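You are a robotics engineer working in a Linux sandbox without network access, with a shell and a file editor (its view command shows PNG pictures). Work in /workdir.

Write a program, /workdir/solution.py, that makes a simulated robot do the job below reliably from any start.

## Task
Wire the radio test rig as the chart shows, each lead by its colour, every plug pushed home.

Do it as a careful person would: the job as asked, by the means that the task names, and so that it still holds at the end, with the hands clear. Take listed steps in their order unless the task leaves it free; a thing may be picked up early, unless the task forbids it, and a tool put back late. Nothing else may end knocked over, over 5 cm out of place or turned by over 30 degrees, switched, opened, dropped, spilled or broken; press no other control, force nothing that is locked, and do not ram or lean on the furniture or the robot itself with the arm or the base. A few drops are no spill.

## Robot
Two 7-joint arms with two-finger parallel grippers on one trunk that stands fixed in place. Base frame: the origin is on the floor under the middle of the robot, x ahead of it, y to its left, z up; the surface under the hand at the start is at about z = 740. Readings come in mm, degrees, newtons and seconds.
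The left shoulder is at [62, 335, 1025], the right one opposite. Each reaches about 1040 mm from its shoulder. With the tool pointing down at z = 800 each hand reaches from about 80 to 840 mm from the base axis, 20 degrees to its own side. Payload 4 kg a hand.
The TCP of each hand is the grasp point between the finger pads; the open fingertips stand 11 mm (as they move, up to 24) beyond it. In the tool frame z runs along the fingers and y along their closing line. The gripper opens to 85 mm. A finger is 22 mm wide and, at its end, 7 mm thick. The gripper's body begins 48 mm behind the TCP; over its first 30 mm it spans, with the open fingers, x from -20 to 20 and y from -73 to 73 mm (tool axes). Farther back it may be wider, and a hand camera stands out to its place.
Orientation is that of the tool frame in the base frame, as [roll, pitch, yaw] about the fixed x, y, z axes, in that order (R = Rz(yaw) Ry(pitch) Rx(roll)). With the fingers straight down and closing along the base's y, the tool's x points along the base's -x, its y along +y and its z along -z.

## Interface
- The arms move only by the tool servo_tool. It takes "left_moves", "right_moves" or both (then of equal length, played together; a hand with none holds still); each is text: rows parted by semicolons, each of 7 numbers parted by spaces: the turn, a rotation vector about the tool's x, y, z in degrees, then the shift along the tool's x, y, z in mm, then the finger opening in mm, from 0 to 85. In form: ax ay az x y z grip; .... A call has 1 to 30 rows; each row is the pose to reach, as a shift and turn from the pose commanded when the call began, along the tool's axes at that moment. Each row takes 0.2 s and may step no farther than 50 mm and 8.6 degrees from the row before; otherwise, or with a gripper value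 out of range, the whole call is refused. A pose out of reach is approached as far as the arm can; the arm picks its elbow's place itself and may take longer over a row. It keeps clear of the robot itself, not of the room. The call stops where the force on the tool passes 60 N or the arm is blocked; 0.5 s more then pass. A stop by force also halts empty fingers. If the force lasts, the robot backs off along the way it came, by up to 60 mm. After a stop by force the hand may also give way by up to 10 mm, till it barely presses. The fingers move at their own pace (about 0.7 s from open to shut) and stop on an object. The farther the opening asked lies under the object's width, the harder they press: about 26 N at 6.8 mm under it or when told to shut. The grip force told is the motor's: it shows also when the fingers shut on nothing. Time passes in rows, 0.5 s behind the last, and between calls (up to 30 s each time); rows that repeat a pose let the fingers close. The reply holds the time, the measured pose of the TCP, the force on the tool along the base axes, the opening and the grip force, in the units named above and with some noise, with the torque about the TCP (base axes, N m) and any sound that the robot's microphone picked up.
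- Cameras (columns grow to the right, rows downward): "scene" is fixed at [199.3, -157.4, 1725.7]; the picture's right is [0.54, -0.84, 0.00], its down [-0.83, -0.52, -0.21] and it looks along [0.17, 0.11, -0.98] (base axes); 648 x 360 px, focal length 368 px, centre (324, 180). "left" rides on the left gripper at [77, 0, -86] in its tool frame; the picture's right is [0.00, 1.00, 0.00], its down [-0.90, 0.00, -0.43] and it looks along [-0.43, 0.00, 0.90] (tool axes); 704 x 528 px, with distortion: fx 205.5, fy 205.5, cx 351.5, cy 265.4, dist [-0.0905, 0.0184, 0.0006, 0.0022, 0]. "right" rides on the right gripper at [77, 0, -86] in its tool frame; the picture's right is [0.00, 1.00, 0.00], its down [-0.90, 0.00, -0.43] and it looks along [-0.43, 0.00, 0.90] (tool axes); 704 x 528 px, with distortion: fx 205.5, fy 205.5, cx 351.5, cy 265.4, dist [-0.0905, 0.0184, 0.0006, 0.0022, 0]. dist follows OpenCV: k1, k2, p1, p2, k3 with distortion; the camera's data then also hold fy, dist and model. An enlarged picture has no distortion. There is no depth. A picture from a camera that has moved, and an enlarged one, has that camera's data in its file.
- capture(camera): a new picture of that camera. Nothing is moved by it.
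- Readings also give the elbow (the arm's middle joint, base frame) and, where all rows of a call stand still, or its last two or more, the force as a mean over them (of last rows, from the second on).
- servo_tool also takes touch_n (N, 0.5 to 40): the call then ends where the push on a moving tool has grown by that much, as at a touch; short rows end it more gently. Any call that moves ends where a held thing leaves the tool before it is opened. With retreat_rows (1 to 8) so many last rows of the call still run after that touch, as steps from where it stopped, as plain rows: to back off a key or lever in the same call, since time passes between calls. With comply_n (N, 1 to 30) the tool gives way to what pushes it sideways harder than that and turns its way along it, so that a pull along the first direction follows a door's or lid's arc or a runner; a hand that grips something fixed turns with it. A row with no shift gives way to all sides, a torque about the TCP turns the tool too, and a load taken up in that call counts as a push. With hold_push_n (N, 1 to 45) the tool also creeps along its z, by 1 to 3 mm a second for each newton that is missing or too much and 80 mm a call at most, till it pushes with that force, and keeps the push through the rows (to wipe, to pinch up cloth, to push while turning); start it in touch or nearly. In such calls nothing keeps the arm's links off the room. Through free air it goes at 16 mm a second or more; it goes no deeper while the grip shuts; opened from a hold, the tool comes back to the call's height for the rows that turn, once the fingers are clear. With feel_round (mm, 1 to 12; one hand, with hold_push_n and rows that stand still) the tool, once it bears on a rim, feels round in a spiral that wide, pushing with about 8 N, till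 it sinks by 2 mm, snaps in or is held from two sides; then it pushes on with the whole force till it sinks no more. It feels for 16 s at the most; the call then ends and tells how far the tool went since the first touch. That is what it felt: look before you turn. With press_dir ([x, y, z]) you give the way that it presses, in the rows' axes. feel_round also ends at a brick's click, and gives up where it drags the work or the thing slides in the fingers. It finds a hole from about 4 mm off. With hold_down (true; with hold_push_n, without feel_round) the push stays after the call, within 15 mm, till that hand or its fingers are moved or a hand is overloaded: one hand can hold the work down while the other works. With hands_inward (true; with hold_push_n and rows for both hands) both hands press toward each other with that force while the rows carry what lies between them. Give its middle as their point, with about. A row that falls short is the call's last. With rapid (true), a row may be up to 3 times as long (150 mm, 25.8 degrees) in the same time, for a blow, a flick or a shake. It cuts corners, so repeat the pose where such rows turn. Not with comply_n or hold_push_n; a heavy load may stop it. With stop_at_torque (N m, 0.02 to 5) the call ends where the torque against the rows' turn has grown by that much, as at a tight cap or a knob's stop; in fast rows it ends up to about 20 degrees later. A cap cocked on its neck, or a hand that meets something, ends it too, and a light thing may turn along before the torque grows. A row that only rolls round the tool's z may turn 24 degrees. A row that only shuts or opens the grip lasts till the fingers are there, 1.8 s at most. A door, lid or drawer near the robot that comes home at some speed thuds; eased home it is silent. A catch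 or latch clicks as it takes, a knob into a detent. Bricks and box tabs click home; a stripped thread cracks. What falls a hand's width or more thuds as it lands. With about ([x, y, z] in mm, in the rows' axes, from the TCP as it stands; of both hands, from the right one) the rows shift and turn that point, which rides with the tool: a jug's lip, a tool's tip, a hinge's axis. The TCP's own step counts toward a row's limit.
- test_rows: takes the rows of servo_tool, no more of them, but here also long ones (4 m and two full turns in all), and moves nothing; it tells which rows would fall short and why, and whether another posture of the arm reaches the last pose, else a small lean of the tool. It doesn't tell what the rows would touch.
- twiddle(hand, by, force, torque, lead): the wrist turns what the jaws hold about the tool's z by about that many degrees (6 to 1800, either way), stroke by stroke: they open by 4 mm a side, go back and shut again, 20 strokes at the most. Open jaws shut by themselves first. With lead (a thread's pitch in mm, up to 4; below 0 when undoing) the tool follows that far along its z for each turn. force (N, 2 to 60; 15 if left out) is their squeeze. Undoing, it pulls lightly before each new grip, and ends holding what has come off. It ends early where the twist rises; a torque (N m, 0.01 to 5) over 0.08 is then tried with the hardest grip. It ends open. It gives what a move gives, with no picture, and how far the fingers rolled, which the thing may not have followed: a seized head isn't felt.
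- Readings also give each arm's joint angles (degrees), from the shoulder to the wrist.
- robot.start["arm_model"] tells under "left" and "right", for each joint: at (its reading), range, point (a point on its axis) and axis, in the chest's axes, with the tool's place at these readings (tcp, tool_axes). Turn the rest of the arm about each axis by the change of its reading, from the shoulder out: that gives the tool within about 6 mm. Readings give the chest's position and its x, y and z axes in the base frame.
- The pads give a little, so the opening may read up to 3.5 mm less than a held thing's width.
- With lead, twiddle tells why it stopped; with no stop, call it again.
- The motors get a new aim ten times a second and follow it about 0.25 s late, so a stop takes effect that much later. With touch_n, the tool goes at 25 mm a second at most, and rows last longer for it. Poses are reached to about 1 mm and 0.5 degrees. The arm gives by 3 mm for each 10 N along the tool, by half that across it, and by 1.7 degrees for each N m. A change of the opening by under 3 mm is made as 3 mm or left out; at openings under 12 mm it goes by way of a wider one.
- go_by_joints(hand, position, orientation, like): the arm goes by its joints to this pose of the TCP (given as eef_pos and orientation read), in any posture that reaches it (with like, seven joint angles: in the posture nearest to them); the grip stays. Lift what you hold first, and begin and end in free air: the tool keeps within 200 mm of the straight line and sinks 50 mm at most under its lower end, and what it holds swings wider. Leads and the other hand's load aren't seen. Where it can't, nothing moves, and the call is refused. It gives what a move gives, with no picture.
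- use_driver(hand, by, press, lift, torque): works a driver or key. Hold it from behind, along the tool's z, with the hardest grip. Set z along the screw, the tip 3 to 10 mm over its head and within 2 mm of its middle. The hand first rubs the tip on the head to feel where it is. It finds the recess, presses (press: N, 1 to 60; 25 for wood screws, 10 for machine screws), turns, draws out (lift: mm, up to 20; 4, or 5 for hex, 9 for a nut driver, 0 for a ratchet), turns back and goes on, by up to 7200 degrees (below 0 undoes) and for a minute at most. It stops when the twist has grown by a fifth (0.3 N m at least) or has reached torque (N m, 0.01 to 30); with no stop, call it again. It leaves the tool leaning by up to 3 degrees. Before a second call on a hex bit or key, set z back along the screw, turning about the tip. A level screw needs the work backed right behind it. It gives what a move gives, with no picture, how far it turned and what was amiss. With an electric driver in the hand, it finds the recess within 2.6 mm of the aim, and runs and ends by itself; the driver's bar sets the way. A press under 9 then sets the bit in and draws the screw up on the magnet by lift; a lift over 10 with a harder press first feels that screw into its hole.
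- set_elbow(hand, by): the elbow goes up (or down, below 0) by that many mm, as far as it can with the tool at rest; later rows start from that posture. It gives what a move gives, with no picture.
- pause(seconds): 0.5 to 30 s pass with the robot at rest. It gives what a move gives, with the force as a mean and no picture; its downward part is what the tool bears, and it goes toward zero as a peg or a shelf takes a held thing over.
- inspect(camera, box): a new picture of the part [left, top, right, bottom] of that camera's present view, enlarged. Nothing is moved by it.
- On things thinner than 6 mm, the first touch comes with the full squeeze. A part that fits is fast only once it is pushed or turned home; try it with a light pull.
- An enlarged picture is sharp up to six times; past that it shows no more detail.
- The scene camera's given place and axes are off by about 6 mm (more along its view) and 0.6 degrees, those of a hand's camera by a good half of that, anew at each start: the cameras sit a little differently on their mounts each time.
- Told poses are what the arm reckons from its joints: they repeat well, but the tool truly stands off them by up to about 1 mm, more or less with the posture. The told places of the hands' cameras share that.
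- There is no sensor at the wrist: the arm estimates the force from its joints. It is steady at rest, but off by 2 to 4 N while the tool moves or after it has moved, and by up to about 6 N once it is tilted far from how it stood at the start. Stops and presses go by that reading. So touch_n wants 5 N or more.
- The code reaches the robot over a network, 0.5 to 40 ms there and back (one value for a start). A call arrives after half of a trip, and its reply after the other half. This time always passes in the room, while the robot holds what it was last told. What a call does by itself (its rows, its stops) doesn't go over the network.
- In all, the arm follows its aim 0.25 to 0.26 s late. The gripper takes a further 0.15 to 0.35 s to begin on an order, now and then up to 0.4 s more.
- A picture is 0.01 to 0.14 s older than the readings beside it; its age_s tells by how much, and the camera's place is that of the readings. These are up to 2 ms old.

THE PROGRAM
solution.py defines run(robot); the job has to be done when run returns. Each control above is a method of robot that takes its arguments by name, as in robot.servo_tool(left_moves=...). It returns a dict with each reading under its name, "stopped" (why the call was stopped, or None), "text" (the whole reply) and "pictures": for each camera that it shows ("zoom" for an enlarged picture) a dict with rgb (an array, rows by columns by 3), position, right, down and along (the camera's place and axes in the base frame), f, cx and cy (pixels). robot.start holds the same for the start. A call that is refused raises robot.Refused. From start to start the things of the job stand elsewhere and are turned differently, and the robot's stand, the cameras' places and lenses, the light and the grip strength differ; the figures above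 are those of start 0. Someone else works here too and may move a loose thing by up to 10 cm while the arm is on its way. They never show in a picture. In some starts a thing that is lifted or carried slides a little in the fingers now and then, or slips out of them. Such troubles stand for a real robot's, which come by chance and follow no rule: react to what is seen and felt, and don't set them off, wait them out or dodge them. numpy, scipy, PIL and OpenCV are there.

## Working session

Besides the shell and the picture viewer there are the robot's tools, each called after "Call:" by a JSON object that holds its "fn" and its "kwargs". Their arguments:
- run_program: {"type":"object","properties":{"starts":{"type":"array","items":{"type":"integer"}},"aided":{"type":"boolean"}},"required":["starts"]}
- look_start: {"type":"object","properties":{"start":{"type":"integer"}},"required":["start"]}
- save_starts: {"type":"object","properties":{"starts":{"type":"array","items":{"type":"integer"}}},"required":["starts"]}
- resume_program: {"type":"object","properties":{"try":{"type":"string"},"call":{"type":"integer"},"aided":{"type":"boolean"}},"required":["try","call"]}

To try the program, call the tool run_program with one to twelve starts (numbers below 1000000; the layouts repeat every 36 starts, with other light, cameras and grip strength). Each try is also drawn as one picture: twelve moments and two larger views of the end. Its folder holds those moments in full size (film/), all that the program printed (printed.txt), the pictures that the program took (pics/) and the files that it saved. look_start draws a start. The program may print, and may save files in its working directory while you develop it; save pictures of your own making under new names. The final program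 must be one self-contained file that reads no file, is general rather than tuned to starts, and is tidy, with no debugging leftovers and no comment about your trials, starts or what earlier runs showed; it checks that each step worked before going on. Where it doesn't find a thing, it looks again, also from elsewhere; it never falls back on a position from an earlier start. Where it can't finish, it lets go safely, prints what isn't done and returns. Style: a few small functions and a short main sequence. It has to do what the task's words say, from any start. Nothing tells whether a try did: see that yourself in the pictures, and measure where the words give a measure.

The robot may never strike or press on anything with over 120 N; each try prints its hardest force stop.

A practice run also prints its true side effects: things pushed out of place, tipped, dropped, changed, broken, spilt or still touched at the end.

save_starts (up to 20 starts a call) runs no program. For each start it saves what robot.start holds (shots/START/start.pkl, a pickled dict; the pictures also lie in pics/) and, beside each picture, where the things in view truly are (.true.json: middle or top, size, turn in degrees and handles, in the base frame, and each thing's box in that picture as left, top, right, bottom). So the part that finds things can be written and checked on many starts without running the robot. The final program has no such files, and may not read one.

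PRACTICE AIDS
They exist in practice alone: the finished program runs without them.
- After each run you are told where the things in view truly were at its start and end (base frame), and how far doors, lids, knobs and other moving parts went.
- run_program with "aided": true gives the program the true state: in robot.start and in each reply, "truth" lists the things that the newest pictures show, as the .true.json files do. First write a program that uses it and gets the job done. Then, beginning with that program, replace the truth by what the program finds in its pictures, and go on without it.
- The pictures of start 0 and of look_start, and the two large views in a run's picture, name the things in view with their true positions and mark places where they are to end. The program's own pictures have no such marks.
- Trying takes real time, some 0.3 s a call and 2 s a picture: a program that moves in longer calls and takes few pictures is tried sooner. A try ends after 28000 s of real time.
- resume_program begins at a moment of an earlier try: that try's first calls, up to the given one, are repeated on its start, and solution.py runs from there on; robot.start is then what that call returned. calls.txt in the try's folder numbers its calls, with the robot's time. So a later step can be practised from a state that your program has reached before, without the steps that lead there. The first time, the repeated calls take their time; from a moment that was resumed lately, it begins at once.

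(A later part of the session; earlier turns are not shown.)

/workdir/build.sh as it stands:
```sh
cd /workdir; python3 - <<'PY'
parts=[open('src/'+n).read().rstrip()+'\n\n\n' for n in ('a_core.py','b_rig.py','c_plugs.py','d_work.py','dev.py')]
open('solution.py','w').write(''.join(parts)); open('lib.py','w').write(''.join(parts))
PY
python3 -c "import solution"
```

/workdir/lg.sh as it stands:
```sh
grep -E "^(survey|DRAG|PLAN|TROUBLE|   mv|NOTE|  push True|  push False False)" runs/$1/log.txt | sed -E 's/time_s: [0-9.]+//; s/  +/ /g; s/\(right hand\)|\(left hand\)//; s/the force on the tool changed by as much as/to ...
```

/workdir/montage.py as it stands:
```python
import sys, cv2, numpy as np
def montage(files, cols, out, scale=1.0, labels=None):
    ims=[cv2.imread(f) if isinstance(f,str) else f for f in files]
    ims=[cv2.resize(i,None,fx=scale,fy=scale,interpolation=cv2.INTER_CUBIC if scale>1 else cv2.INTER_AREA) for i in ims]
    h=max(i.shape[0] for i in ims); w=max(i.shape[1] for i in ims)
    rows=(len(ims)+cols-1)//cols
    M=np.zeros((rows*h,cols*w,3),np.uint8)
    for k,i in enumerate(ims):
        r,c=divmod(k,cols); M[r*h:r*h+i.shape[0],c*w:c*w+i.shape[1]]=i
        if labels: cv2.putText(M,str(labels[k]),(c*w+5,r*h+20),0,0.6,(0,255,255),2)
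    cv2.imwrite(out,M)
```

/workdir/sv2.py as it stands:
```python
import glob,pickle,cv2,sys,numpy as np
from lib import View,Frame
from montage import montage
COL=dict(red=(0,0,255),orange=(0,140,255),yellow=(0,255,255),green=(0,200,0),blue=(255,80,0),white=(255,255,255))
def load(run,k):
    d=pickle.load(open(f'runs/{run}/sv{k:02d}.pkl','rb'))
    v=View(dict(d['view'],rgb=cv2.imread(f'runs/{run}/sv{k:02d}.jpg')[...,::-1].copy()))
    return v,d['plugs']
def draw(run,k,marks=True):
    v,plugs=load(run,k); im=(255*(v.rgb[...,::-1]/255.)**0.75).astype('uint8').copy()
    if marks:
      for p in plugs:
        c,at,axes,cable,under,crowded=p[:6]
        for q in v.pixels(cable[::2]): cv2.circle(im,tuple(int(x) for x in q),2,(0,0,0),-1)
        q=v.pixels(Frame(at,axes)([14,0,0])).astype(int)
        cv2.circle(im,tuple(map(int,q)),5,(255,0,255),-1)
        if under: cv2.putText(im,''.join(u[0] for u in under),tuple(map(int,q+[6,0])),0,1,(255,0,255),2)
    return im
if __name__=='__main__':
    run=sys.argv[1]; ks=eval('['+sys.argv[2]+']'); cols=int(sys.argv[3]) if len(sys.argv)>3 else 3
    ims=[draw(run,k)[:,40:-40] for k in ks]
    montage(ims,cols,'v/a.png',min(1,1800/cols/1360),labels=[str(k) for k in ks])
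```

Call:
{"fn": "run_program", "kwargs": {"starts": [32400,32437,32474,32511,32549,32587,32624,32662,32699,32736,32773,32810]}}

```text
start 32400: the program ran to its end; ended at 1255 s after 1001 calls; force stops 0; side effects: none; picture: runs/026_start32400/film.png
truly, at the start (base frame, mm): yellow lead middle [389.0, -154.0, 742.0]; yellow plug middle [479.0, -112.0, 744.0], turned -77.0 degrees; yellow plug middle [489.0, -153.0, 744.0], turned -77.0 degrees; blue lead middle [341.0, 141.0, 742.0]; blue plug middle [440.0, 156.0, 744.0], turned -94.0 degrees; blue plug middle [438.0, 114.0, 744.0], turned -94.0 degrees; white lead middle [328.0, -333.0, 742.0]; white plug middle [424.0, -304.0, 744.0], turned -85.0 degrees; white plug middle [428.0, -346.0, 744.0], turned -85.0 degrees; green lead middle [331.0, -77.0, 742.0]; green plug middle [425.0, -51.0, 744.0], turned -80.0 degrees; green plug middle [432.0, -93.0, 744.0], turned -80.0 degrees; red lead middle [261.0, -80.0, 742.0]; red plug middle [360.0, -64.0, 744.0], turned -93.0 degrees; red plug middle [358.0, -106.0, 744.0], turned -93.0 degrees; orange lead middle [319.0, -182.0, 743.0]
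truly, at the end (base frame, mm): yellow lead middle [424.0, 23.0, 756.0]; yellow plug middle [508.0, -33.0, 767.0], turned -90.0 degrees; yellow plug middle [508.0, 75.0, 767.0], turned -90.0 degrees; blue lead middle [437.0, 35.0, 756.0]; blue plug middle [508.0, -59.0, 767.0], turned -91.0 degrees; blue plug middle [508.0, 130.0, 767.0], turned -90.0 degrees; white lead middle [427.0, -152.0, 753.0]; white plug middle [508.0, -220.0, 767.0], turned -90.0 degrees; white plug middle [508.0, -86.0, 767.0], turned -90.0 degrees; green lead middle [417.0, -37.0, 750.0]; green plug middle [508.0, 20.0, 767.0], turned -90.0 degrees; green plug middle [508.0, -113.0, 767.0], turned -90.0 degrees; red lead middle [438.0, -235.0, 758.0]; red plug middle [508.0, -330.0, 767.0], turned -90.0 degrees; red plug middle [508.0, -140.0, 767.0], turned -90.0 degrees; orange lead middle [212.0, -211.0, 630.0]
Not plugged in: 6, GEAR

start 32437: the program ran to its end; ended at 542 s after 403 calls; force stops 0; side effects: none; picture: runs/026_start32437/film.png
truly, at the start (base frame, mm): yellow lead middle [469.0, -91.0, 742.0]; yellow plug middle [567.0, -73.0, 744.0], turned -91.0 degrees; yellow plug middle [566.0, -115.0, 744.0], turned -91.0 degrees; blue lead middle [410.0, 146.0, 742.0]; blue plug middle [503.0, 183.0, 744.0], turned -81.0 degrees; blue plug middle [510.0, 142.0, 744.0], turned -81.0 degrees; white lead middle [395.0, -247.0, 742.0]; white plug middle [494.0, -234.0, 744.0], turned -95.0 degrees; white plug middle [490.0, -276.0, 744.0], turned -95.0 degrees; green lead middle [417.0, -35.0, 742.0]; green plug middle [503.0, 15.0, 744.0], turned -71.0 degrees; green plug middle [517.0, -24.0, 744.0], turned -71.0 degrees; red lead middle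 [454.0, 90.0, 742.0]; red plug middle [552.0, 110.0, 744.0], turned -91.0 degrees; red plug middle [551.0, 68.0, 744.0], turned -91.0 degrees; orange lead middle [382.0, -168.0, 742.0]
truly, at the end (base frame, mm): yellow lead middle [524.0, 70.0, 754.0]; yellow plug middle [608.0, 18.0, 767.0], turned -90.0 degrees; yellow plug middle [608.0, 125.0, 767.0], turned -90.0 degrees; blue lead middle [523.0, 82.0, 755.0]; blue plug middle [608.0, 180.0, 767.0], turned -90.0 degrees; blue plug middle [608.0, -9.0, 767.0], turned -90.0 degrees; white lead middle [527.0, -103.0, 755.0]; white plug middle [608.0, -170.0, 767.0], turned -90.0 degrees; white plug middle [608.0, -36.0, 767.0], turned -90.0 degrees; green lead middle [516.0, 3.0, 751.0]; green plug middle [608.0, 70.0, 767.0], turned -90.0 degrees; green plug middle [608.0, -64.0, 767.0], turned -90.0 degrees; red lead middle [536.0, -185.0, 759.0]; red plug middle [608.0, -280.0, 767.0], turned -90.0 degrees; red plug middle [608.0, -90.0, 767.0], turned -90.0 degrees; orange lead middle [514.0, -170.0, 752.0]
All twelve plugs are home.

start 32474: the program ran to its end; ended at 481 s after 361 calls; force stops 0; side effects: none; picture: runs/026_start32474/film.png
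truly, at the start (base frame, mm): yellow lead middle [473.0, -178.0, 742.0]; yellow plug middle [573.0, -161.0, 744.0], turned -98.0 degrees; yellow plug middle [567.0, -203.0, 744.0], turned -98.0 degrees; blue lead middle [466.0, 121.0, 742.0]; blue plug middle [565.0, 102.0, 744.0], turned -113.0 degrees; blue plug middle [548.0, 63.0, 744.0], turned -113.0 degrees; white lead middle [433.0, -377.0, 742.0]; white plug middle [533.0, -379.0, 744.0], turned -103.0 degrees; white plug middle [524.0, -420.0, 744.0], turned -103.0 degrees; green lead middle [413.0, -131.0, 742.0]; green plug middle [511.0, -107.0, 744.0], turned -88.0 degrees; green plug middle [512.0, -149.0, 744.0], turned -88.0 degrees; red lead middle [438.0, 18.0, 742.0]; red plug middle [538.0, 15.0, 744.0], turned -104.0 degrees; red plug middle [528.0, -26.0, 744.0], turned -104.0 degrees; orange lead middle [473.0, -280.0, 742.0]
truly, at the end (base frame, mm): yellow lead middle [524.0, -28.0, 753.0]; yellow plug middle [608.0, -82.0, 767.0], turned -90.0 degrees; yellow plug middle [608.0, 25.0, 767.0], turned -90.0 degrees; blue lead middle [523.0, -15.0, 755.0]; blue plug middle [608.0, 80.0, 767.0], turned -90.0 degrees; blue plug middle [608.0, -109.0, 767.0], turned -90.0 degrees; white lead middle [527.0, -203.0, 755.0]; white plug middle [608.0, -270.0, 767.0], turned -90.0 degrees; white plug middle [608.0, -137.0, 767.0], turned -90.0 degrees; green lead middle [516.0, -97.0, 752.0]; green plug middle [608.0, -30.0, 767.0], turned -90.0 degrees; green plug middle [608.0, -163.0, 767.0], turned -90.0 degrees; red lead middle [537.0, -285.0, 759.0]; red plug middle [608.0, -380.0, 767.0], turned -90.0 degrees; red plug middle [608.0, -190.0, 767.0], turned -90.0 degrees; orange lead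 middle [514.0, -270.0, 752.0]
All twelve plugs are home.

start 32511: the program ran to its end; ended at 608 s after 451 calls; force stops 0; side effects: none; picture: runs/026_start32511/film.png
truly, at the start (base frame, mm): yellow lead middle [434.0, -67.0, 742.0]; yellow plug middle [533.0, -59.0, 744.0], turned -98.0 degrees; yellow plug middle [527.0, -100.0, 744.0], turned -98.0 degrees; blue lead middle [363.0, 141.0, 742.0]; blue plug middle [448.0, 194.0, 744.0], turned -70.0 degrees; blue plug middle [462.0, 154.0, 744.0], turned -70.0 degrees; white lead middle [436.0, -250.0, 742.0]; white plug middle [536.0, -238.0, 744.0], turned -95.0 degrees; white plug middle [532.0, -280.0, 744.0], turned -95.0 degrees; green lead middle [417.0, -5.0, 742.0]; green plug middle [515.0, 13.0, 744.0], turned -91.0 degrees; green plug middle [514.0, -29.0, 744.0], turned -91.0 degrees; red lead middle [420.0, 94.0, 742.0]; red plug middle [517.0, 119.0, 744.0], turned -88.0 degrees; red plug middle [519.0, 77.0, 744.0], turned -88.0 degrees; orange lead middle [359.0, -108.0, 742.0]
truly, at the end (base frame, mm): yellow lead middle [480.0, 60.0, 755.0]; yellow plug middle [558.0, 18.0, 767.0], turned -90.0 degrees; yellow plug middle [558.0, 125.0, 767.0], turned -90.0 degrees; blue lead middle [473.0, 85.0, 754.0]; blue plug middle [558.0, 180.0, 767.0], turned -90.0 degrees; blue plug middle [558.0, -9.0, 767.0], turned -90.0 degrees; white lead middle [477.0, -104.0, 756.0]; white plug middle [558.0, -170.0, 767.0], turned -90.0 degrees; white plug middle [558.0, -36.0, 767.0], turned -90.0 degrees; green lead middle [466.0, 2.0, 751.0]; green plug middle [558.0, 70.0, 767.0], turned -90.0 degrees; green plug middle [558.0, -63.0, 767.0], turned -91.0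 degrees; red lead middle [487.0, -184.0, 760.0]; red plug middle [558.0, -280.0, 767.0], turned -90.0 degrees; red plug middle [558.0, -90.0, 767.0], turned -90.0 degrees; orange lead middle [464.0, -166.0, 752.0]
All twelve plugs are home.

start 32549: the program ran to its end; ended at 539 s after 400 calls; force stops 0; side effects: none; picture: runs/026_start32549/film.png
truly, at the start (base frame, mm): yellow lead middle [364.0, -83.0, 742.0]; yellow plug middle [465.0, -80.0, 744.0], turned -100.0 degrees; yellow plug middle [456.0, -121.0, 744.0], turned -100.0 degrees; blue lead middle [298.0, 149.0, 742.0]; blue plug middle [384.0, 201.0, 744.0], turned -71.0 degrees; blue plug middle [397.0, 161.0, 744.0], turned -71.0 degrees; white lead middle [314.0, -273.0, 742.0]; white plug middle [413.0, -256.0, 744.0], turned -92.0 degrees; white plug middle [411.0, -298.0, 744.0], turned -92.0 degrees; green lead middle [349.0, -38.0, 743.0]; green plug middle [432.0, 19.0, 744.0], turned -67.0 degrees; green plug middle [446.0, -20.0, 744.0], turned -68.0 degrees; red lead middle [343.0, 60.0, 742.0]; red plug middle [430.0, 110.0, 744.0], turned -72.0 degrees; red plug middle [443.0, 70.0, 744.0], turned -72.0 degrees; orange lead middle [395.0, -186.0, 742.0]
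truly, at the end (base frame, mm): yellow lead middle [423.0, 70.0, 754.0]; yellow plug middle [508.0, 18.0, 767.0], turned -90.0 degrees; yellow plug middle [508.0, 125.0, 767.0], turned -90.0 degrees; blue lead middle [435.0, 85.0, 759.0]; blue plug middle [508.0, -9.0, 767.0], turned -90.0 degrees; blue plug middle [508.0, 180.0, 767.0], turned -90.0 degrees; white lead middle [427.0, -103.0, 755.0]; white plug middle [508.0, -170.0, 767.0], turned -90.0 degrees; white plug middle [508.0, -36.0, 767.0], turned -90.0 degrees; green lead middle [416.0, 3.0, 751.0]; green plug middle [508.0, 70.0, 767.0], turned -90.0 degrees; green plug middle [508.0, -63.0, 767.0], turned -90.0 degrees; red lead middle [437.0, -184.0, 759.0]; red plug middle [508.0, -280.0, 767.0], turned -90.0 degrees; red plug middle [508.0, -90.0, 767.0], turned -90.0 degrees; orange lead middle [418.0, -157.0, 752.0]
All twelve plugs are home.

start 32587: the program ran to its end; ended at 492 s after 370 calls; force stops 0; side effects: none; picture: runs/026_start32587/film.png
truly, at the start (base frame, mm): yellow lead middle [376.0, -96.0, 742.0]; yellow plug middle [474.0, -78.0, 744.0], turned -91.0 degrees; yellow plug middle [473.0, -120.0, 744.0], turned -91.0 degrees; blue lead middle [321.0, 187.0, 742.0]; blue plug middle [421.0, 179.0, 744.0], turned -107.0 degrees; blue plug middle [409.0, 139.0, 744.0], turned -107.0 degrees; white lead middle [310.0, -256.0, 742.0]; white plug middle [409.0, -273.0, 744.0], turned -112.0 degrees; white plug middle [393.0, -312.0, 744.0], turned -112.0 degrees; green lead middle [311.0, -69.0, 743.0]; green plug middle [409.0, -51.0, 744.0], turned -92.0 degrees; green plug middle [408.0, -93.0, 744.0], turned -92.0 degrees; red lead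 middle [327.0, 83.0, 742.0]; red plug middle [428.0, 88.0, 744.0], turned -100.0 degrees; red plug middle [421.0, 46.0, 744.0], turned -100.0 degrees; orange lead middle [380.0, -213.0, 742.0]
truly, at the end (base frame, mm): yellow lead middle [424.0, 69.0, 755.0]; yellow plug middle [508.0, 18.0, 767.0], turned -90.0 degrees; yellow plug middle [508.0, 125.0, 767.0], turned -90.0 degrees; blue lead middle [423.0, 86.0, 753.0]; blue plug middle [508.0, 180.0, 767.0], turned -90.0 degrees; blue plug middle [508.0, -9.0, 767.0], turned -90.0 degrees; white lead middle [427.0, -104.0, 755.0]; white plug middle [508.0, -170.0, 767.0], turned -90.0 degrees; white plug middle [508.0, -36.0, 767.0], turned -90.0 degrees; green lead middle [428.0, 3.0, 752.0]; green plug middle [508.0, -64.0, 767.0], turned -90.0 degrees; green plug middle [508.0, 70.0, 767.0], turned -90.0 degrees; red lead middle [438.0, -185.0, 758.0]; red plug middle [508.0, -280.0, 767.0], turned -90.0 degrees; red plug middle [508.0, -90.0, 767.0], turned -90.0 degrees; orange lead middle [414.0, -172.0, 752.0]
All twelve plugs are home.

start 32624: the program ran to its end; ended at 626 s after 457 calls; force stops 0; side effects: none; picture: runs/026_start32624/film.png
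truly, at the start (base frame, mm): yellow lead middle [406.0, -76.0, 743.0]; yellow plug middle [506.0, -77.0, 744.0], turned -102.0 degrees; yellow plug middle [497.0, -118.0, 744.0], turned -102.0 degrees; blue lead middle [447.0, 136.0, 742.0]; blue plug middle [527.0, 197.0, 744.0], turned -65.0 degrees; blue plug middle [544.0, 158.0, 744.0], turned -65.0 degrees; white lead middle [403.0, -292.0, 742.0]; white plug middle [480.0, -228.0, 744.0], turned -62.0 degrees; white plug middle [500.0, -265.0, 744.0], turned -62.0 degrees; green lead middle [403.0, -4.0, 742.0]; green plug middle [503.0, -3.0, 745.0], turned -101.0 degrees; green plug middle [495.0, -43.0, 744.0], turned -102.0 degrees; red lead middle [487.0, 0.0, 742.0]; red plug middle [587.0, 8.0, 744.0], turned -98.0 degrees; red plug middle [582.0, -34.0, 744.0], turned -98.0 degrees; orange lead middle [475.0, -71.0, 742.0]
truly, at the end (base frame, mm): yellow lead middle [532.0, 65.0, 750.0]; yellow plug middle [608.0, 125.0, 767.0], turned -90.0 degrees; yellow plug middle [608.0, 18.0, 767.0], turned -90.0 degrees; blue lead middle [538.0, 85.0, 756.0]; blue plug middle [608.0, -9.0, 767.0], turned -90.0 degrees; blue plug middle [608.0, 180.0, 767.0], turned -90.0 degrees; white lead middle [527.0, -103.0, 753.0]; white plug middle [608.0, -170.0, 767.0], turned -90.0 degrees; white plug middle [608.0, -36.0, 767.0], turned -90.0 degrees; green lead middle [528.0, 6.0, 756.0]; green plug middle [608.0, -63.0, 767.0], turned -90.0 degrees; green plug middle [608.0, 70.0, 767.0], turned -90.0 degrees; red lead middle [535.0, -185.0, 761.0]; red plug middle [608.0, -280.0, 767.0], turned -90.0 degrees; red plug middle [608.0, -90.0, 767.0], turned -90.0 degrees; orange lead middle [525.0, -169.0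, 751.0]
All twelve plugs are home.

start 32662: the program ran to its end; ended at 611 s after 446 calls; force stops 1, the hardest at 60 N; side effects: none; picture: runs/026_start32662/film.png
truly, at the start (base frame, mm): yellow lead middle [518.0, -75.0, 742.0]; yellow plug middle [618.0, -80.0, 744.0], turned -105.0 degrees; yellow plug middle [607.0, -121.0, 744.0], turned -105.0 degrees; blue lead middle [536.0, 182.0, 742.0]; blue plug middle [635.0, 193.0, 744.0], turned -96.0 degrees; blue plug middle [631.0, 152.0, 744.0], turned -96.0 degrees; white lead middle [512.0, -339.0, 742.0]; white plug middle [577.0, -263.0, 744.0], turned -53.0 degrees; white plug middle [603.0, -297.0, 744.0], turned -53.0 degrees; green lead middle [590.0, -35.0, 742.0]; green plug middle [680.0, -5.0, 744.0], turned -71.0 degrees; green plug middle [693.0, -44.0, 744.0], turned -71.0 degrees; red lead middle [585.0, 157.0, 742.0]; red plug middle [686.0, 160.0, 744.0], turned -102.0 degrees; red plug middle [677.0, 119.0, 744.0], turned -102.0 degrees; orange lead middle [555.0, -149.0, 742.0]
truly, at the end (base frame, mm): yellow lead middle [624.0, 70.0, 754.0]; yellow plug middle [708.0, 18.0, 767.0], turned -90.0 degrees; yellow plug middle [708.0, 125.0, 767.0], turned -90.0 degrees; blue lead middle [623.0, 85.0, 755.0]; blue plug middle [708.0, 180.0, 767.0], turned -90.0 degrees; blue plug middle [708.0, -9.0, 767.0], turned -90.0 degrees; white lead middle [627.0, -103.0, 755.0]; white plug middle [708.0, -170.0, 767.0], turned -90.0 degrees; white plug middle [708.0, -36.0, 767.0], turned -90.0 degrees; green lead middle [617.0, 12.0, 751.0]; green plug middle [708.0, 70.0, 767.0], turned -90.0 degrees; green plug middle [708.0, -63.0, 767.0], turned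 -90.0 degrees; red lead middle [639.0, -184.0, 759.0]; red plug middle [708.0, -280.0, 767.0], turned -90.0 degrees; red plug middle [708.0, -90.0, 767.0], turned 90.0 degrees; orange lead middle [614.0, -170.0, 752.0]
All twelve plugs are home.

start 32699: the program ran to its end; ended at 838 s after 594 calls; force stops 0; side effects: none; picture: runs/026_start32699/film.png
truly, at the start (base frame, mm): yellow lead middle [254.0, -99.0, 742.0]; yellow plug middle [349.0, -66.0, 744.0], turned -83.0 degrees; yellow plug middle [354.0, -108.0, 745.0], turned -83.0 degrees; blue lead middle [241.0, 139.0, 742.0]; blue plug middle [338.0, 163.0, 744.0], turned -88.0 degrees; blue plug middle [339.0, 121.0, 744.0], turned -88.0 degrees; white lead middle [234.0, -226.0, 742.0]; white plug middle [334.0, -226.0, 744.0], turned -102.0 degrees; white plug middle [326.0, -267.0, 744.0], turned -102.0 degrees; green lead middle [329.0, 11.0, 742.0]; green plug middle [429.0, 20.0, 744.0], turned -97.0 degrees; green plug middle [424.0, -22.0, 744.0], turned -97.0 degrees; red lead middle [309.0, 117.0, 742.0]; red plug middle [409.0, 110.0, 744.0], turned -106.0 degrees; red plug middle [398.0, 70.0, 744.0], turned -106.0 degrees; orange lead middle [303.0, -140.0, 742.0]
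truly, at the end (base frame, mm): yellow lead middle [412.0, 18.0, 765.0]; yellow plug middle [458.0, 18.0, 767.0], turned -90.0 degrees; yellow plug middle [458.0, 125.0, 767.0], turned -90.0 degrees; blue lead middle [376.0, 74.0, 754.0]; blue plug middle [458.0, 180.0, 767.0], turned -90.0 degrees; blue plug middle [458.0, -9.0, 767.0], turned -90.0 degrees; white lead middle [376.0, -102.0, 756.0]; white plug middle [458.0, -170.0, 767.0], turned -90.0 degrees; white plug middle [458.0, -36.0, 767.0], turned -90.0 degrees; green lead middle [367.0, 0.0, 750.0]; green plug middle [458.0, 70.0, 767.0], turned -89.0 degrees; green plug middle [458.0, -64.0, 767.0], turned -90.0 degrees; red lead middle [339.0, -167.0, 752.0]; red plug middle [233.0, -126.0, 746.0], turned 51.0 degrees; red plug middle [458.0, -91.0, 767.0], turned -90.0 degrees; orange lead middle [409.0, -126.0, 761.0]
Not plugged in: BATTERY

start 32736: the program ran to its end; ended at 478 s after 359 calls; force stops 0; side effects: none; picture: runs/026_start32736/film.png
truly, at the start (base frame, mm): yellow lead middle [311.0, -121.0, 742.0]; yellow plug middle [410.0, -106.0, 744.0], turned -93.0 degrees; yellow plug middle [407.0, -148.0, 744.0], turned -93.0 degrees; blue lead middle [308.0, 98.0, 743.0]; blue plug middle [387.0, 160.0, 744.0], turned -64.0 degrees; blue plug middle [403.0, 124.0, 745.0], turned -64.0 degrees; white lead middle [288.0, -272.0, 742.0]; white plug middle [383.0, -304.0, 744.0], turned -121.0 degrees; white plug middle [361.0, -340.0, 744.0], turned -121.0 degrees; green lead middle [251.0, -45.0, 742.0]; green plug middle [351.0, -41.0, 744.0], turned -100.0 degrees; green plug middle [344.0, -82.0, 744.0], turned -100.0 degrees; red lead middle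 [305.0, 101.0, 743.0]; red plug middle [411.0, 81.0, 744.0], turned -110.0 degrees; red plug middle [379.0, 45.0, 745.0], turned -108.0 degrees; orange lead middle [340.0, -289.0, 745.0]
truly, at the end (base frame, mm): yellow lead middle [373.0, 20.0, 755.0]; yellow plug middle [458.0, -32.0, 767.0], turned -90.0 degrees; yellow plug middle [458.0, 75.0, 767.0], turned -90.0 degrees; blue lead middle [390.0, 36.0, 755.0]; blue plug middle [458.0, -59.0, 767.0], turned -90.0 degrees; blue plug middle [458.0, 130.0, 767.0], turned -90.0 degrees; white lead middle [377.0, -153.0, 755.0]; white plug middle [458.0, -220.0, 767.0], turned -90.0 degrees; white plug middle [458.0, -86.0, 767.0], turned -90.0 degrees; green lead middle [366.0, -47.0, 753.0]; green plug middle [458.0, 20.0, 767.0], turned -90.0 degrees; green plug middle [458.0, -113.0, 767.0], turned -90.0 degrees; red lead middle [386.0, -234.0, 762.0]; red plug middle [458.0, -330.0, 767.0], turned -90.0 degrees; red plug middle [458.0, -140.0, 767.0], turned -90.0 degrees; orange lead middle [365.0, -222.0, 753.0]
All twelve plugs are home.

start 32773: the program ran to its end; ended at 729 s after 538 calls; force stops 0; side effects: none; picture: runs/026_start32773/film.png
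truly, at the start (base frame, mm): yellow lead middle [380.0, -70.0, 742.0]; yellow plug middle [479.0, -81.0, 744.0], turned -108.0 degrees; yellow plug middle [466.0, -121.0, 744.0], turned -108.0 degrees; blue lead middle [343.0, 134.0, 742.0]; blue plug middle [426.0, 192.0, 744.0], turned -66.0 degrees; blue plug middle [439.0, 154.0, 744.0], turned -68.0 degrees; white lead middle [260.0, -222.0, 742.0]; white plug middle [352.0, -182.0, 744.0], turned -79.0 degrees; white plug middle [360.0, -224.0, 744.0], turned -79.0 degrees; green lead middle [393.0, 5.0, 742.0]; green plug middle [492.0, 18.0, 744.0], turned -94.0 degrees; green plug middle [489.0, -23.0, 744.0], turned -94.0 degrees; red lead middle [308.0, 61.0, 742.0]; red plug middle [402.0, 90.0, 744.0], turned -76.0 degrees; red plug middle [405.0, 76.0, 744.0], turned -75.0 degrees; orange lead middle [350.0, -163.0, 743.0]
truly, at the end (base frame, mm): yellow lead middle [424.0, 69.0, 755.0]; yellow plug middle [508.0, 18.0, 767.0], turned -90.0 degrees; yellow plug middle [508.0, 125.0, 767.0], turned -90.0 degrees; blue lead middle [436.0, 85.0, 758.0]; blue plug middle [508.0, -9.0, 767.0], turned -90.0 degrees; blue plug middle [508.0, 180.0, 767.0], turned -90.0 degrees; white lead middle [418.0, -97.0, 754.0]; white plug middle [508.0, -36.0, 767.0], turned -90.0 degrees; white plug middle [508.0, -170.0, 767.0], turned -90.0 degrees; green lead middle [416.0, 3.0, 752.0]; green plug middle [508.0, 70.0, 767.0], turned -90.0 degrees; green plug middle [508.0, -64.0, 767.0], turned -90.0 degrees; red lead middle [438.0, -185.0, 758.0]; red plug middle [508.0, -280.0, 767.0], turned -90.0 degrees; red plug middle [508.0, -90.0, 767.0], turned -90.0 degrees; orange lead middle [414.0, -175.0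, 752.0]
All twelve plugs are home.

start 32810: the program ran to its end; ended at 493 s after 356 calls; force stops 0; side effects: none; picture: runs/026_start32810/film.png
truly, at the start (base frame, mm): yellow lead middle [518.0, -59.0, 742.0]; yellow plug middle [616.0, -77.0, 744.0], turned -112.0 degrees; yellow plug middle [601.0, -116.0, 744.0], turned -112.0 degrees; blue lead middle [463.0, 183.0, 742.0]; blue plug middle [562.0, 169.0, 744.0], turned -110.0 degrees; blue plug middle [548.0, 130.0, 744.0], turned -110.0 degrees; white lead middle [580.0, -270.0, 742.0]; white plug middle [679.0, -283.0, 744.0], turned -109.0 degrees; white plug middle [665.0, -322.0, 744.0], turned -109.0 degrees; green lead middle [587.0, -54.0, 743.0]; green plug middle [666.0, -43.0, 744.0], turned -63.0 degrees; green plug middle [685.0, -80.0, 744.0], turned -63.0 degrees; red lead middle [490.0, 71.0, 742.0]; red plug middle [590.0, 86.0, 744.0], turned -94.0 degrees; red plug middle [587.0, 44.0, 744.0], turned -94.0 degrees; orange lead middle [593.0, -195.0, 742.0]
truly, at the end (base frame, mm): yellow lead middle [623.0, 70.0, 755.0]; yellow plug middle [708.0, 18.0, 767.0], turned -90.0 degrees; yellow plug middle [708.0, 125.0, 767.0], turned -90.0 degrees; blue lead middle [623.0, 86.0, 753.0]; blue plug middle [708.0, 180.0, 767.0], turned -90.0 degrees; blue plug middle [708.0, -10.0, 767.0], turned -90.0 degrees; white lead middle [627.0, -103.0, 754.0]; white plug middle [708.0, -169.0, 767.0], turned -90.0 degrees; white plug middle [708.0, -36.0, 767.0], turned -90.0 degrees; green lead middle [629.0, 31.0, 752.0]; green plug middle [708.0, 70.0, 767.0], turned -90.0 degrees; green plug middle [708.0, -63.0, 767.0], turned -90.0 degrees; red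 lead middle [637.0, -185.0, 759.0]; red plug middle [708.0, -280.0, 767.0], turned -90.0 degrees; red plug middle [708.0, -90.0, 767.0], turned -90.0 degrees; orange lead middle [614.0, -170.0, 752.0]
All twelve plugs are home.
```

```bash
cd /workdir; for s in 32400 32699 32662; do echo == $s; sh lg.sh 026_start$s; done; grep -h -i "lean" runs/026*/log.txt | cut -c1-200 | head; for d in runs/026*; do echo $d $(grep elbow $d/log.txt | tail -1 | cut -c1-70); done
```

```text
== 32400
#1 o>6 r8 #2 DRAG y73 [-19 -51] [-149 -41] [-144 -278] #3 #4 DRAG o171 [-131 -22] [-201 -82] [-207 -263] mv short 2 F [1 3 2] w 0.8 ['heard: pop'] #5 #6 #7 g>4 r8 #8 #9 #10 DRAG r174 [-148 36] [-208 36] [-222 -282] #11 #12 #13 g>RUD r8 #14 #15 b>AIL r8 #16 #17 b>2 r8 mv short 9 F [-5 1 3] w 12.0 7 : touch [] push False False [-9.42 0.85 -1.75] mv short 11 F [-2 -1 0] w 12.0 2 : it sank and bears again, or is held from two ['the right tool went since t push True True [-1.37 -0.2 2 ] #18 #19 #20 DRAG y0 [-134 -31] [-184 -21] [-212 -263] #21 #22 DRAG y0 [-160 -51] [-150 -21] [-205 -195] #23 #24 #25 o>6 r2 !!did not close on the plug's sides alone #26 #27 #28 o>6 r2 !!did not close on the plug's sides alone #29 #30 #31 DRAG o0 [-112 -85] [-142 -85] [-171 -201] #32 #33 #34 o>6 r2 !!did not close on the plug's sides alone #35 #36 #37 DRAG o0 [-143 -87] [-173 -87] [-203 -233] #38 #39 #40 o>6 r-4 !!orange plug is no longer where it lay #41 #42 #43 DRAG o0 [-197 -84] [-197 -114] [-257 -257] #44 #45 #46 o>6 r-4 !!did not close on the plug's sides alone #47 #48 #49 !!orange cable can't be pulled #50 #51 #52 o>6 r-4 !!did not close on the plug's sides alone #53 #54 #55 DRAG y0 [-151 -17] [-191 -27] [-220 -261] #56 #57 #58 w>THR r2 #59 #60 #61 w>3 r8 #62 #63 #64 DRAG r0 [-198 38] [-188 78] [-154 -173]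 mv short 8 F [ 2 -1 3] w 13.2 5 : touch [] mv short 15 F [ 2 -0 0] w 0.0 3 : the held thing left the tool; the commanded [] !!right hand did not get to its place #65 #66 #67 DRAG r0 [-146 31] [-136 1] [-217 -203] #68 #69 #70 DRAG r0 [-163 12] [-183 52] [-224 -248] #71 #72 #73 DRAG y0 [-175 1] [-145 1] [-220 -190] #74 #75 #76 y>1 l8 #77 #78 #79 y>ELE l8 #80 #81 #82 DRAG r0 [-166 56] [-206 56] [-235 -275] #83 #84 #85 DRAG r0 [-153 36] [-193 26] [-222 -263] #86 #87 #88 r>5 l8 mv short 7 F [-3 -2 -3] w 12.4 9 : touch w [] push False False [-7.05 -0.12 -0.09] mv short 11 F [-3 -2 -2] w 12.0 2 : it sank and bears again, or is held from two ['the left tool went since t push True False [-3.21 -0.16 1.5 ] !!did not go home #89 #90 #91 r>5 r8 mv short 6 F [-2 -0 1] w 12.4 9 : touch [] push False False [-6.24 -0.07 -1.13] mv short 15 F [-1 -0 0] w 12.0 2 : it sank and bears again, or is held from two ['the right tool went since t push True True [1.01 0.08 0.44] #92 #93 #94 r>BAT r8 mv short 2 F [-6 -1 8] w 12.0 9 : touch [] #95 #96 #97 !!orange cable can't be pulled #98 #99 #100 o>6 r-4 !!did not close on the plug's sides alone #101 #102 #103 !!orange cable can't be pulled #104 #105 #106 
== 32699
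#1 DRAG r0 [-61 118] [-171 118] [-171 -285] #2 g>4 l8 #3 g>RUD l8 push False False [-4.29 -0.95 -1.07] mv short 17 F [ 2 -2 0] w 12.0 2 : it sank and bears again, or is held from two ['the left tool went since th push True True [ 3.33 0.09 -3.19] #4 b>AIL l2 #5 DRAG b0 [-134 127] [-94 137] [-169 -169] #6 DRAG b0 [-121 107] [-91 137] [-163 -151] #7 DRAG r169 [-109 175] [-199 165] [-213 -285] #8 DRAG b0 [-123 111] [-113 151] [-186 -214] #9 DRAG b0 [-159 131] [-119 151] [-209 -194] #10 DRAG b173 [-133 115] [-203 195] [-206 -244] #11 DRAG b0 [-193 146] [-173 186] [-225 -235] #12 b>2 r8 #13 DRAG o164 [ -58 -114] [-208 -124] [-192 -258] #14 DRAG r0 [-152 112] [-192 122] [-221 -262] #15 DRAG r0 [-166 115] [-196 115] [-226 -256] #16 DRAG r0 [-155 149] [-205 159] [-233 -284] #17 y>1 r8 #18 y>ELE r8 #19 DRAG o109 [-96 -84] [-136 -114] [ -93 -186] #20 o>GEA r8 #21 DRAG o48 [-157 -81] [-137 -121] [-102 -131] #22 o>6 r8 #23 w>THR r-4 #24 w>3 r-4 #25 r>5 r8 push False False [-6.16 0.26 -0.99] mv short 13 F [-0 -3 -1] w 12.0 2 : it sank and bears again, or is held from two ['the right tool went since push True True [ 0.15 -0.01 0.34] #26 r>BAT r8 !!did not close on the plug's sides alone #27 DRAG r0 [-150 120] [-180 40] [-107 -236] #28 r>BAT r-4 !!did not close on the plug's sides alone #29 r>BAT r-10 !!did not close on the plug's sides alone #30 TROUBLE no hand reaches there #31 r>BAT r-10 !!did not close on the plug's sides alone #32 TROUBLE no hand reaches there #33 r>BAT r-10 !!did not close on the plug's sides alone #34 
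== 32662
#1 g>4 r8 #2 g>RUD l8 #3 DRAG r0 [-30 167] [-120 177] [-147 -239] #4 DRAG r0 [-114 174] [-154 174] [-183 -223] #5 DRAG r0 [-138 155] [-168 165] [-195 -227] mv short 28 F [ 1 -0 2] w 0.4 1 : the force on the tool passed its limit at 60 [] !!left hand did not get to its place #6 y>1 l8 #7 y>ELE l8 #8 o>6 r8 #9 o>GEA r8 #10 DRAG r0 [-75 208] [-95 168] [-167 -188] #11 DRAG r0 [-97 195] [-157 185] [-159 -221] #12 DRAG r0 [-145 166] [-165 126] [-220 -243] #13 DRAG r0 [-151 199] [-131 169] [-259 -238] #14 DRAG r0 [-168 147] [-208 127] [-239 -281] #15 r>5 r8 #16 r>BAT r8 #17 b>AIL l8 #18 #19 b>2 l8 #20 #21 w>THR r8 #22 w>3 r8 #23 
runs/026_start32400
runs/026_start32437
runs/026_start32474
runs/026_start32511 elbow -305.1 rig -49 [ 400. -320. 1050.] 0 [ 47. 5. 50. 102. 176.
runs/026_start32549
runs/026_start32587
runs/026_start32624
runs/026_start32662
runs/026_start32699
runs/026_start32736
runs/026_start32773 elbow -305.1 rig -51 [ 400. -320. 1050.] 0 [ 44. 5. 47. 102. 176.
runs/026_start32810
```

```bash
cd /workdir && cat mm.py | head -30; python3 mm.py 026 32400:1,2,3,4,5,8,20,25 && cp v/a.png v/b.png; python3 mm.py 026 32699:1,2,5,12,16,24,25,26; grep -E "grip" runs/026_start32400/log.txt runs/026_start32699/log.txt | awk '{print $3}' | tr '\n' ' '
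```

```text
import sys
from sv2 import draw
from montage import montage
items=[a.split(':') for a in sys.argv[2:]]
ims=[];labs=[]
for s,ks in items:
    for k in ks.split(','):
        ims.append(draw(f'{sys.argv[1]}_start{s}',int(k))[:,40:-40]); labs.append(f'{s} #{k}')
montage(ims,3,'v/a.png',600/1360,labels=labs)
12.0 12.0 12.0 12.0 12.0 8.8 9.2 8.8 9.2 9.2 12.0 12.0 12.0 12.0 12.8 12.8 12.0 9.2 12.0 12.0 12.0 12.0 12.0 12.0 12.0 12.0 12.0 12.0 12.9 9.3 8.7 9.3 8.7 9.3 
```

View /workdir/v/b.png

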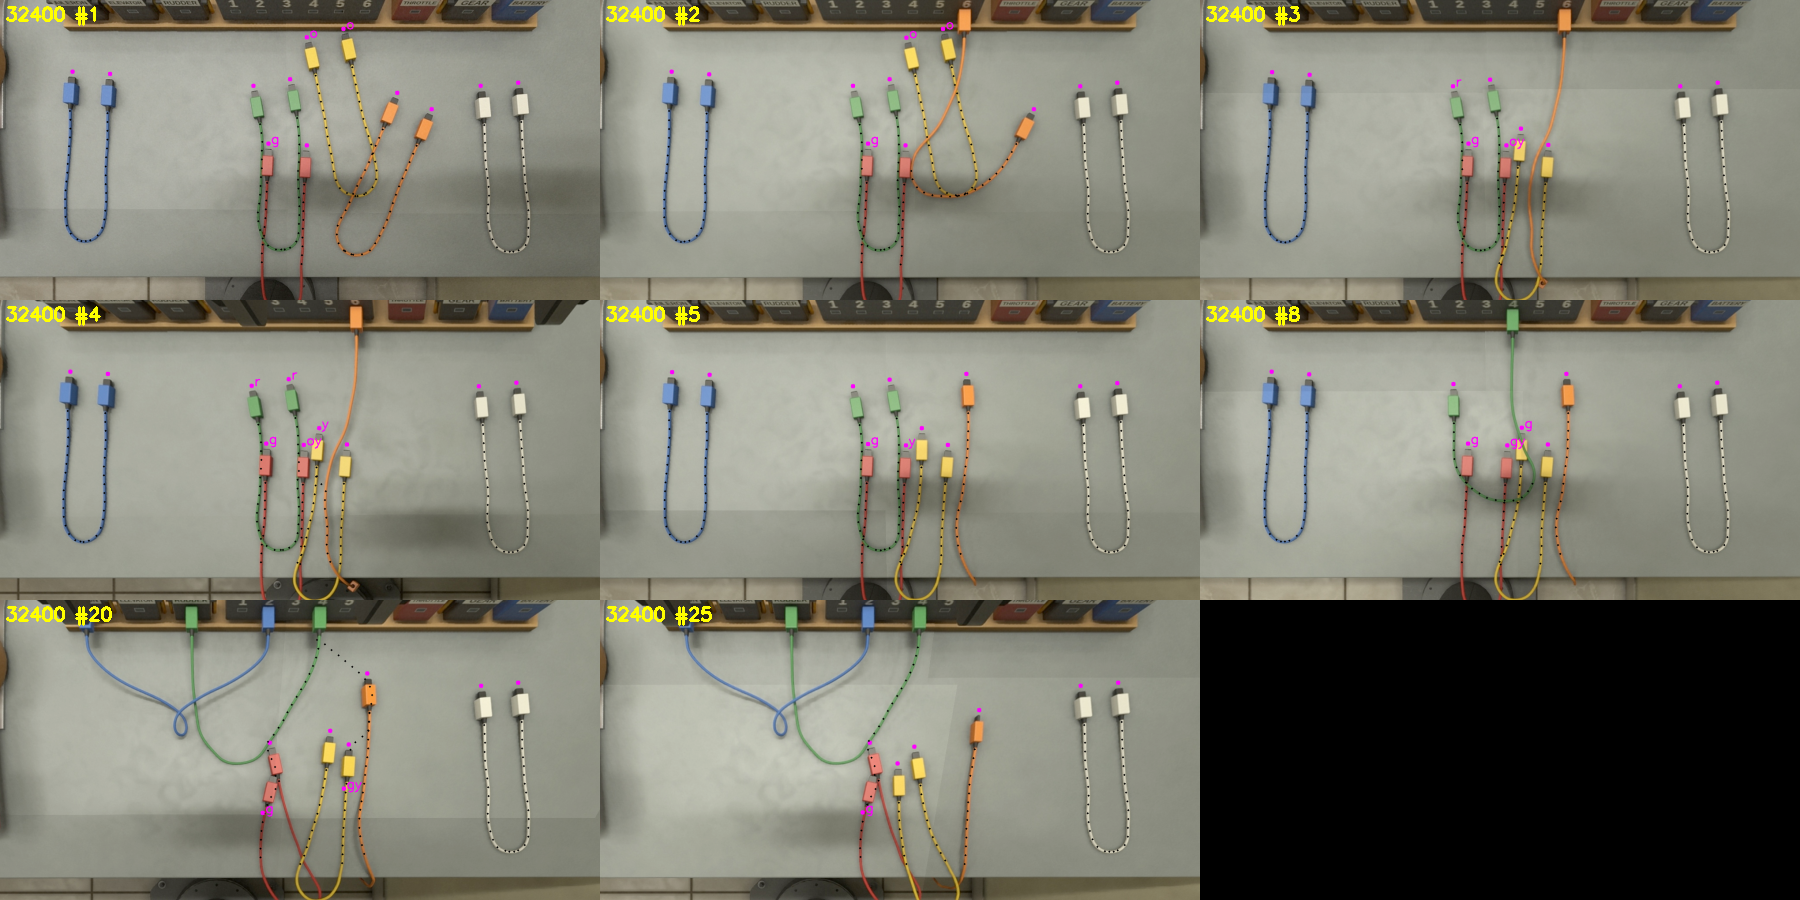

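View /workdir/v/a.png

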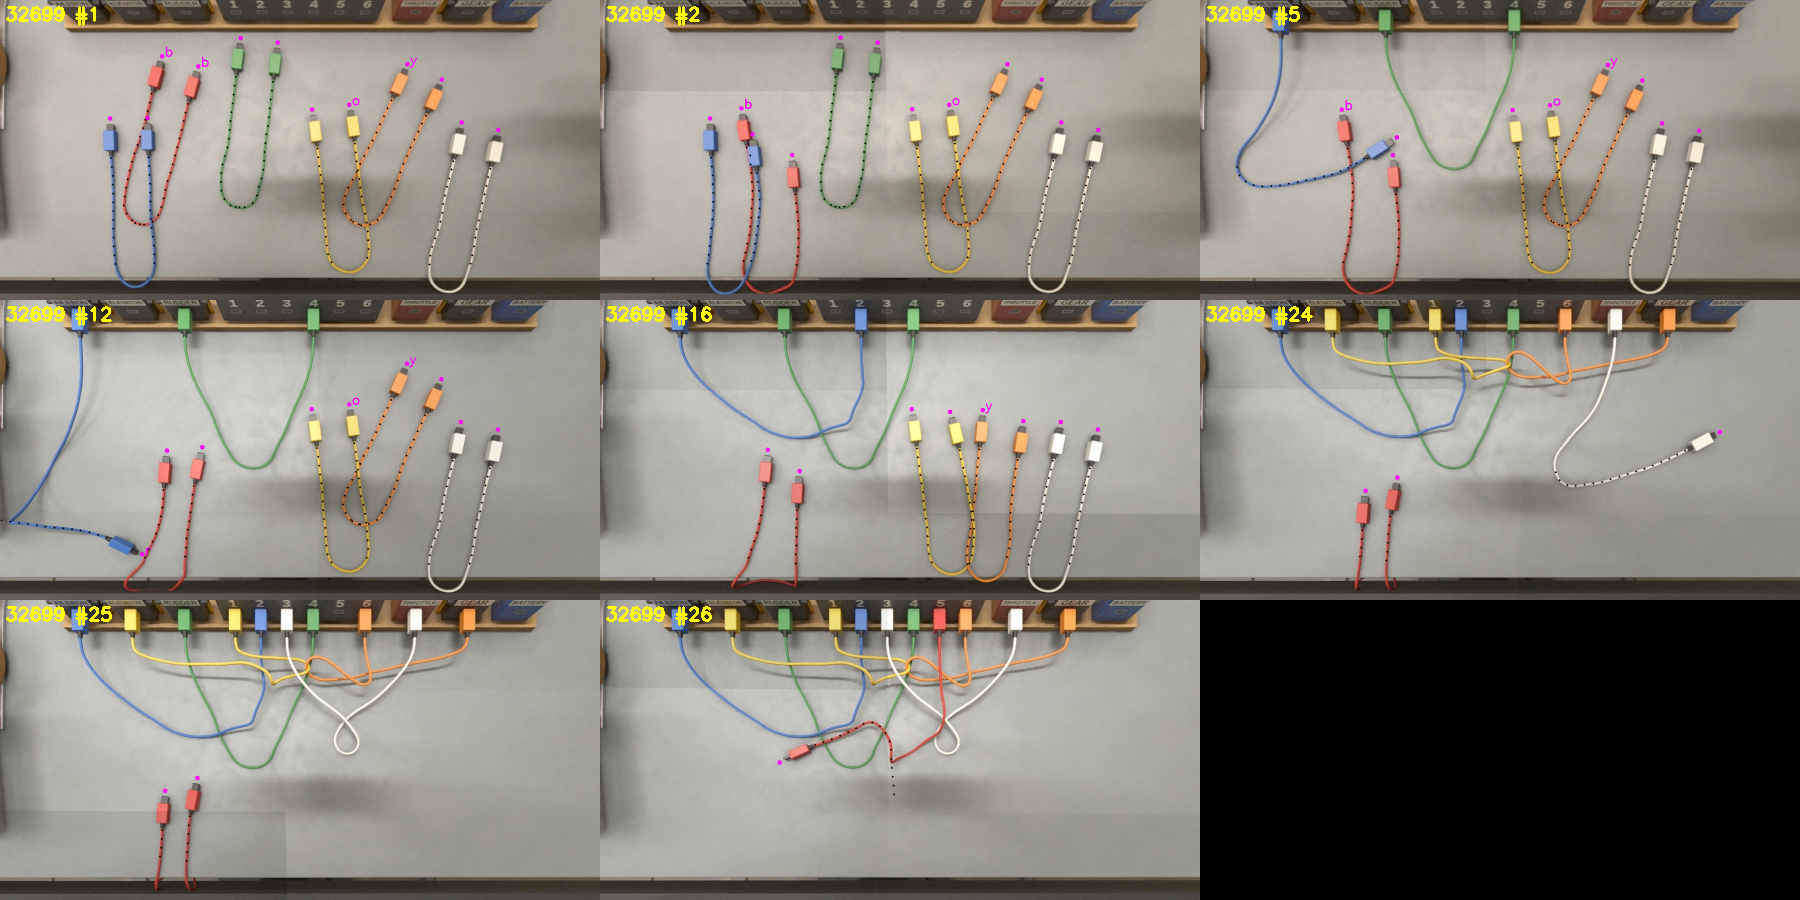

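```bash
cd /workdir && cat cl.py | head -20; cat resume.py; python3 cl.py 026 32699:26,28,29 ; grep -n "" runs/026_start32699/calls.txt | sed -n '505,520p' | cut -c1-120; grep -n -E "survey 2[5-7]|PLAN red" runs/026_start32699/log.txt | cut -c1-100
```

```text
import sys,glob,cv2,numpy as np
from t_cover import close
from montage import montage
ims=[];labs=[]
for a in sys.argv[2:]:
    s,ks=a.split(':')
    for k in ks.split(','):
        for f in glob.glob(f'runs/{sys.argv[1]}_start{s}/close{int(k):02d}_*.pkl'):
            views,_,fr=close(f)
            for v in views:
                ims.append(v.rgb[...,::-1].copy()); labs.append(f'{s} #{k}')
montage(ims,4,'v/a.png',400/ims[0].shape[1],labels=labs)
# builds solution.py for resume_program: python3 resume.py ROUNDS
import sys,pickle,os
os.system('sh build.sh')
m=pickle.load(open('shots/0/start.pkl','rb'))['arm_model']
import json,numpy as np
open('solution.py','a').write('''
MODEL = %s
ROUNDS = %s
class Proxy:
    def __init__(self, robot):
        self._r = robot
        self.start = dict(robot.pause(seconds=0.5), arm_model=MODEL)
        self.start["pictures"] = {s: robot.capture(camera=s)["pictures"][s] for s in ("left", "right")}
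    def __getattr__(self, n):
        return getattr(self._r, n)
_run = run
def run(robot):
    Hand.flip_wrist = Hand.park
    PLUGGED.update(CHART)
    _run(Proxy(robot))
''' % (repr(json.loads(json.dumps(m,default=lambda a:np.asarray(a).tolist()))),sys.argv[1]))
import re
cal={s:([float(v) for v in e.split()],[float(v) for v in a.split()],float(y)) for s,e,a,y in re.findall(r'calibrated (\w+) \[(.*?)\] \[(.*?)\] (\S+)',open(f'runs/{sys.argv[2]}/log.txt').read())}
open('solution.py','a').write('''
CAL = %r
def find_rig(hands): return None
def calibrate(hand, rig):
    e, at, yaw = CAL[hand.side]
    hand.error = np.array(e)
    return Frame(at, turn(yaw))
''' % cal)
505:505 705.1 s inspect
506:506 705.1 s inspect
507:507 708.5 s servo_tool
508:508 711.0 s go_by_joints
509:509 711.0 s test_rows
510:510 715.1 s servo_tool
511:511 715.1 s inspect
512:512 716.6 s servo_tool
513:513 716.6 s inspect
514:514 720.0 s servo_tool
515:515 721.4 s servo_tool
516:516 722.6 s servo_tool
517:517 723.8 s servo_tool
518:518 725.2 s servo_tool
519:519 731.0 s servo_tool
520:520 734.3 s go_by_joints
380:survey 25
382:PLAN red 5 right 8 time_s: 627.4
395:survey 26
397:PLAN red BATTERY right 8 time_s: 663.5
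402:survey 27
410:PLAN red BATTERY right -4 time_s: 682.3
418:PLAN red BATTERY right -10 time_s: 734.3
430:PLAN red BATTERY right -10 time_s: 775.2
442:PLAN red BATTERY right -10 time_s: 809.3
```

View /workdir/v/a.png

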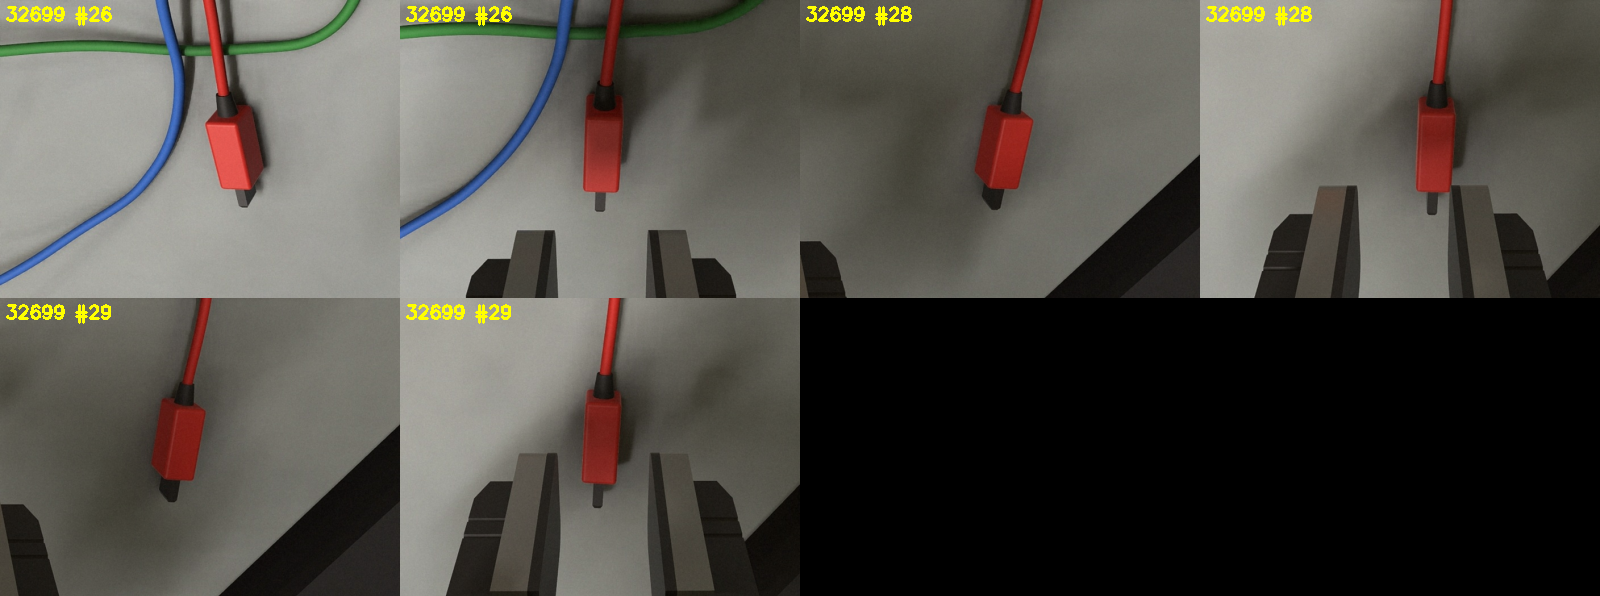

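```bash
cd /workdir && python3 mm.py 026 32699:26,27,28 32400:3,38,106; ls runs/026_start32699/film | head -20; grep -n "66[0-9]\.[0-9] s" runs/026_start32699/calls.txt | head -12 | cut -c1-60
```

```text
00_0s.png
01_47s.png
02_69s.png
03_110s.png
04_164s.png
05_206s.png
06_286s.png
07_358s.png
08_492s.png
09_678s.png
10_753s.png
11_838s.png
470:470 660.3 s servo_tool
471:471 661.6 s servo_tool
472:472 663.5 s servo_tool
473:473 663.5 s inspect
474:474 663.5 s inspect
475:475 663.5 s inspect
476:476 663.6 s inspect
477:477 664.2 s test_rows
478:478 668.1 s servo_tool
479:479 668.1 s inspect
480:480 669.6 s servo_tool
481:481 669.6 s inspect
```

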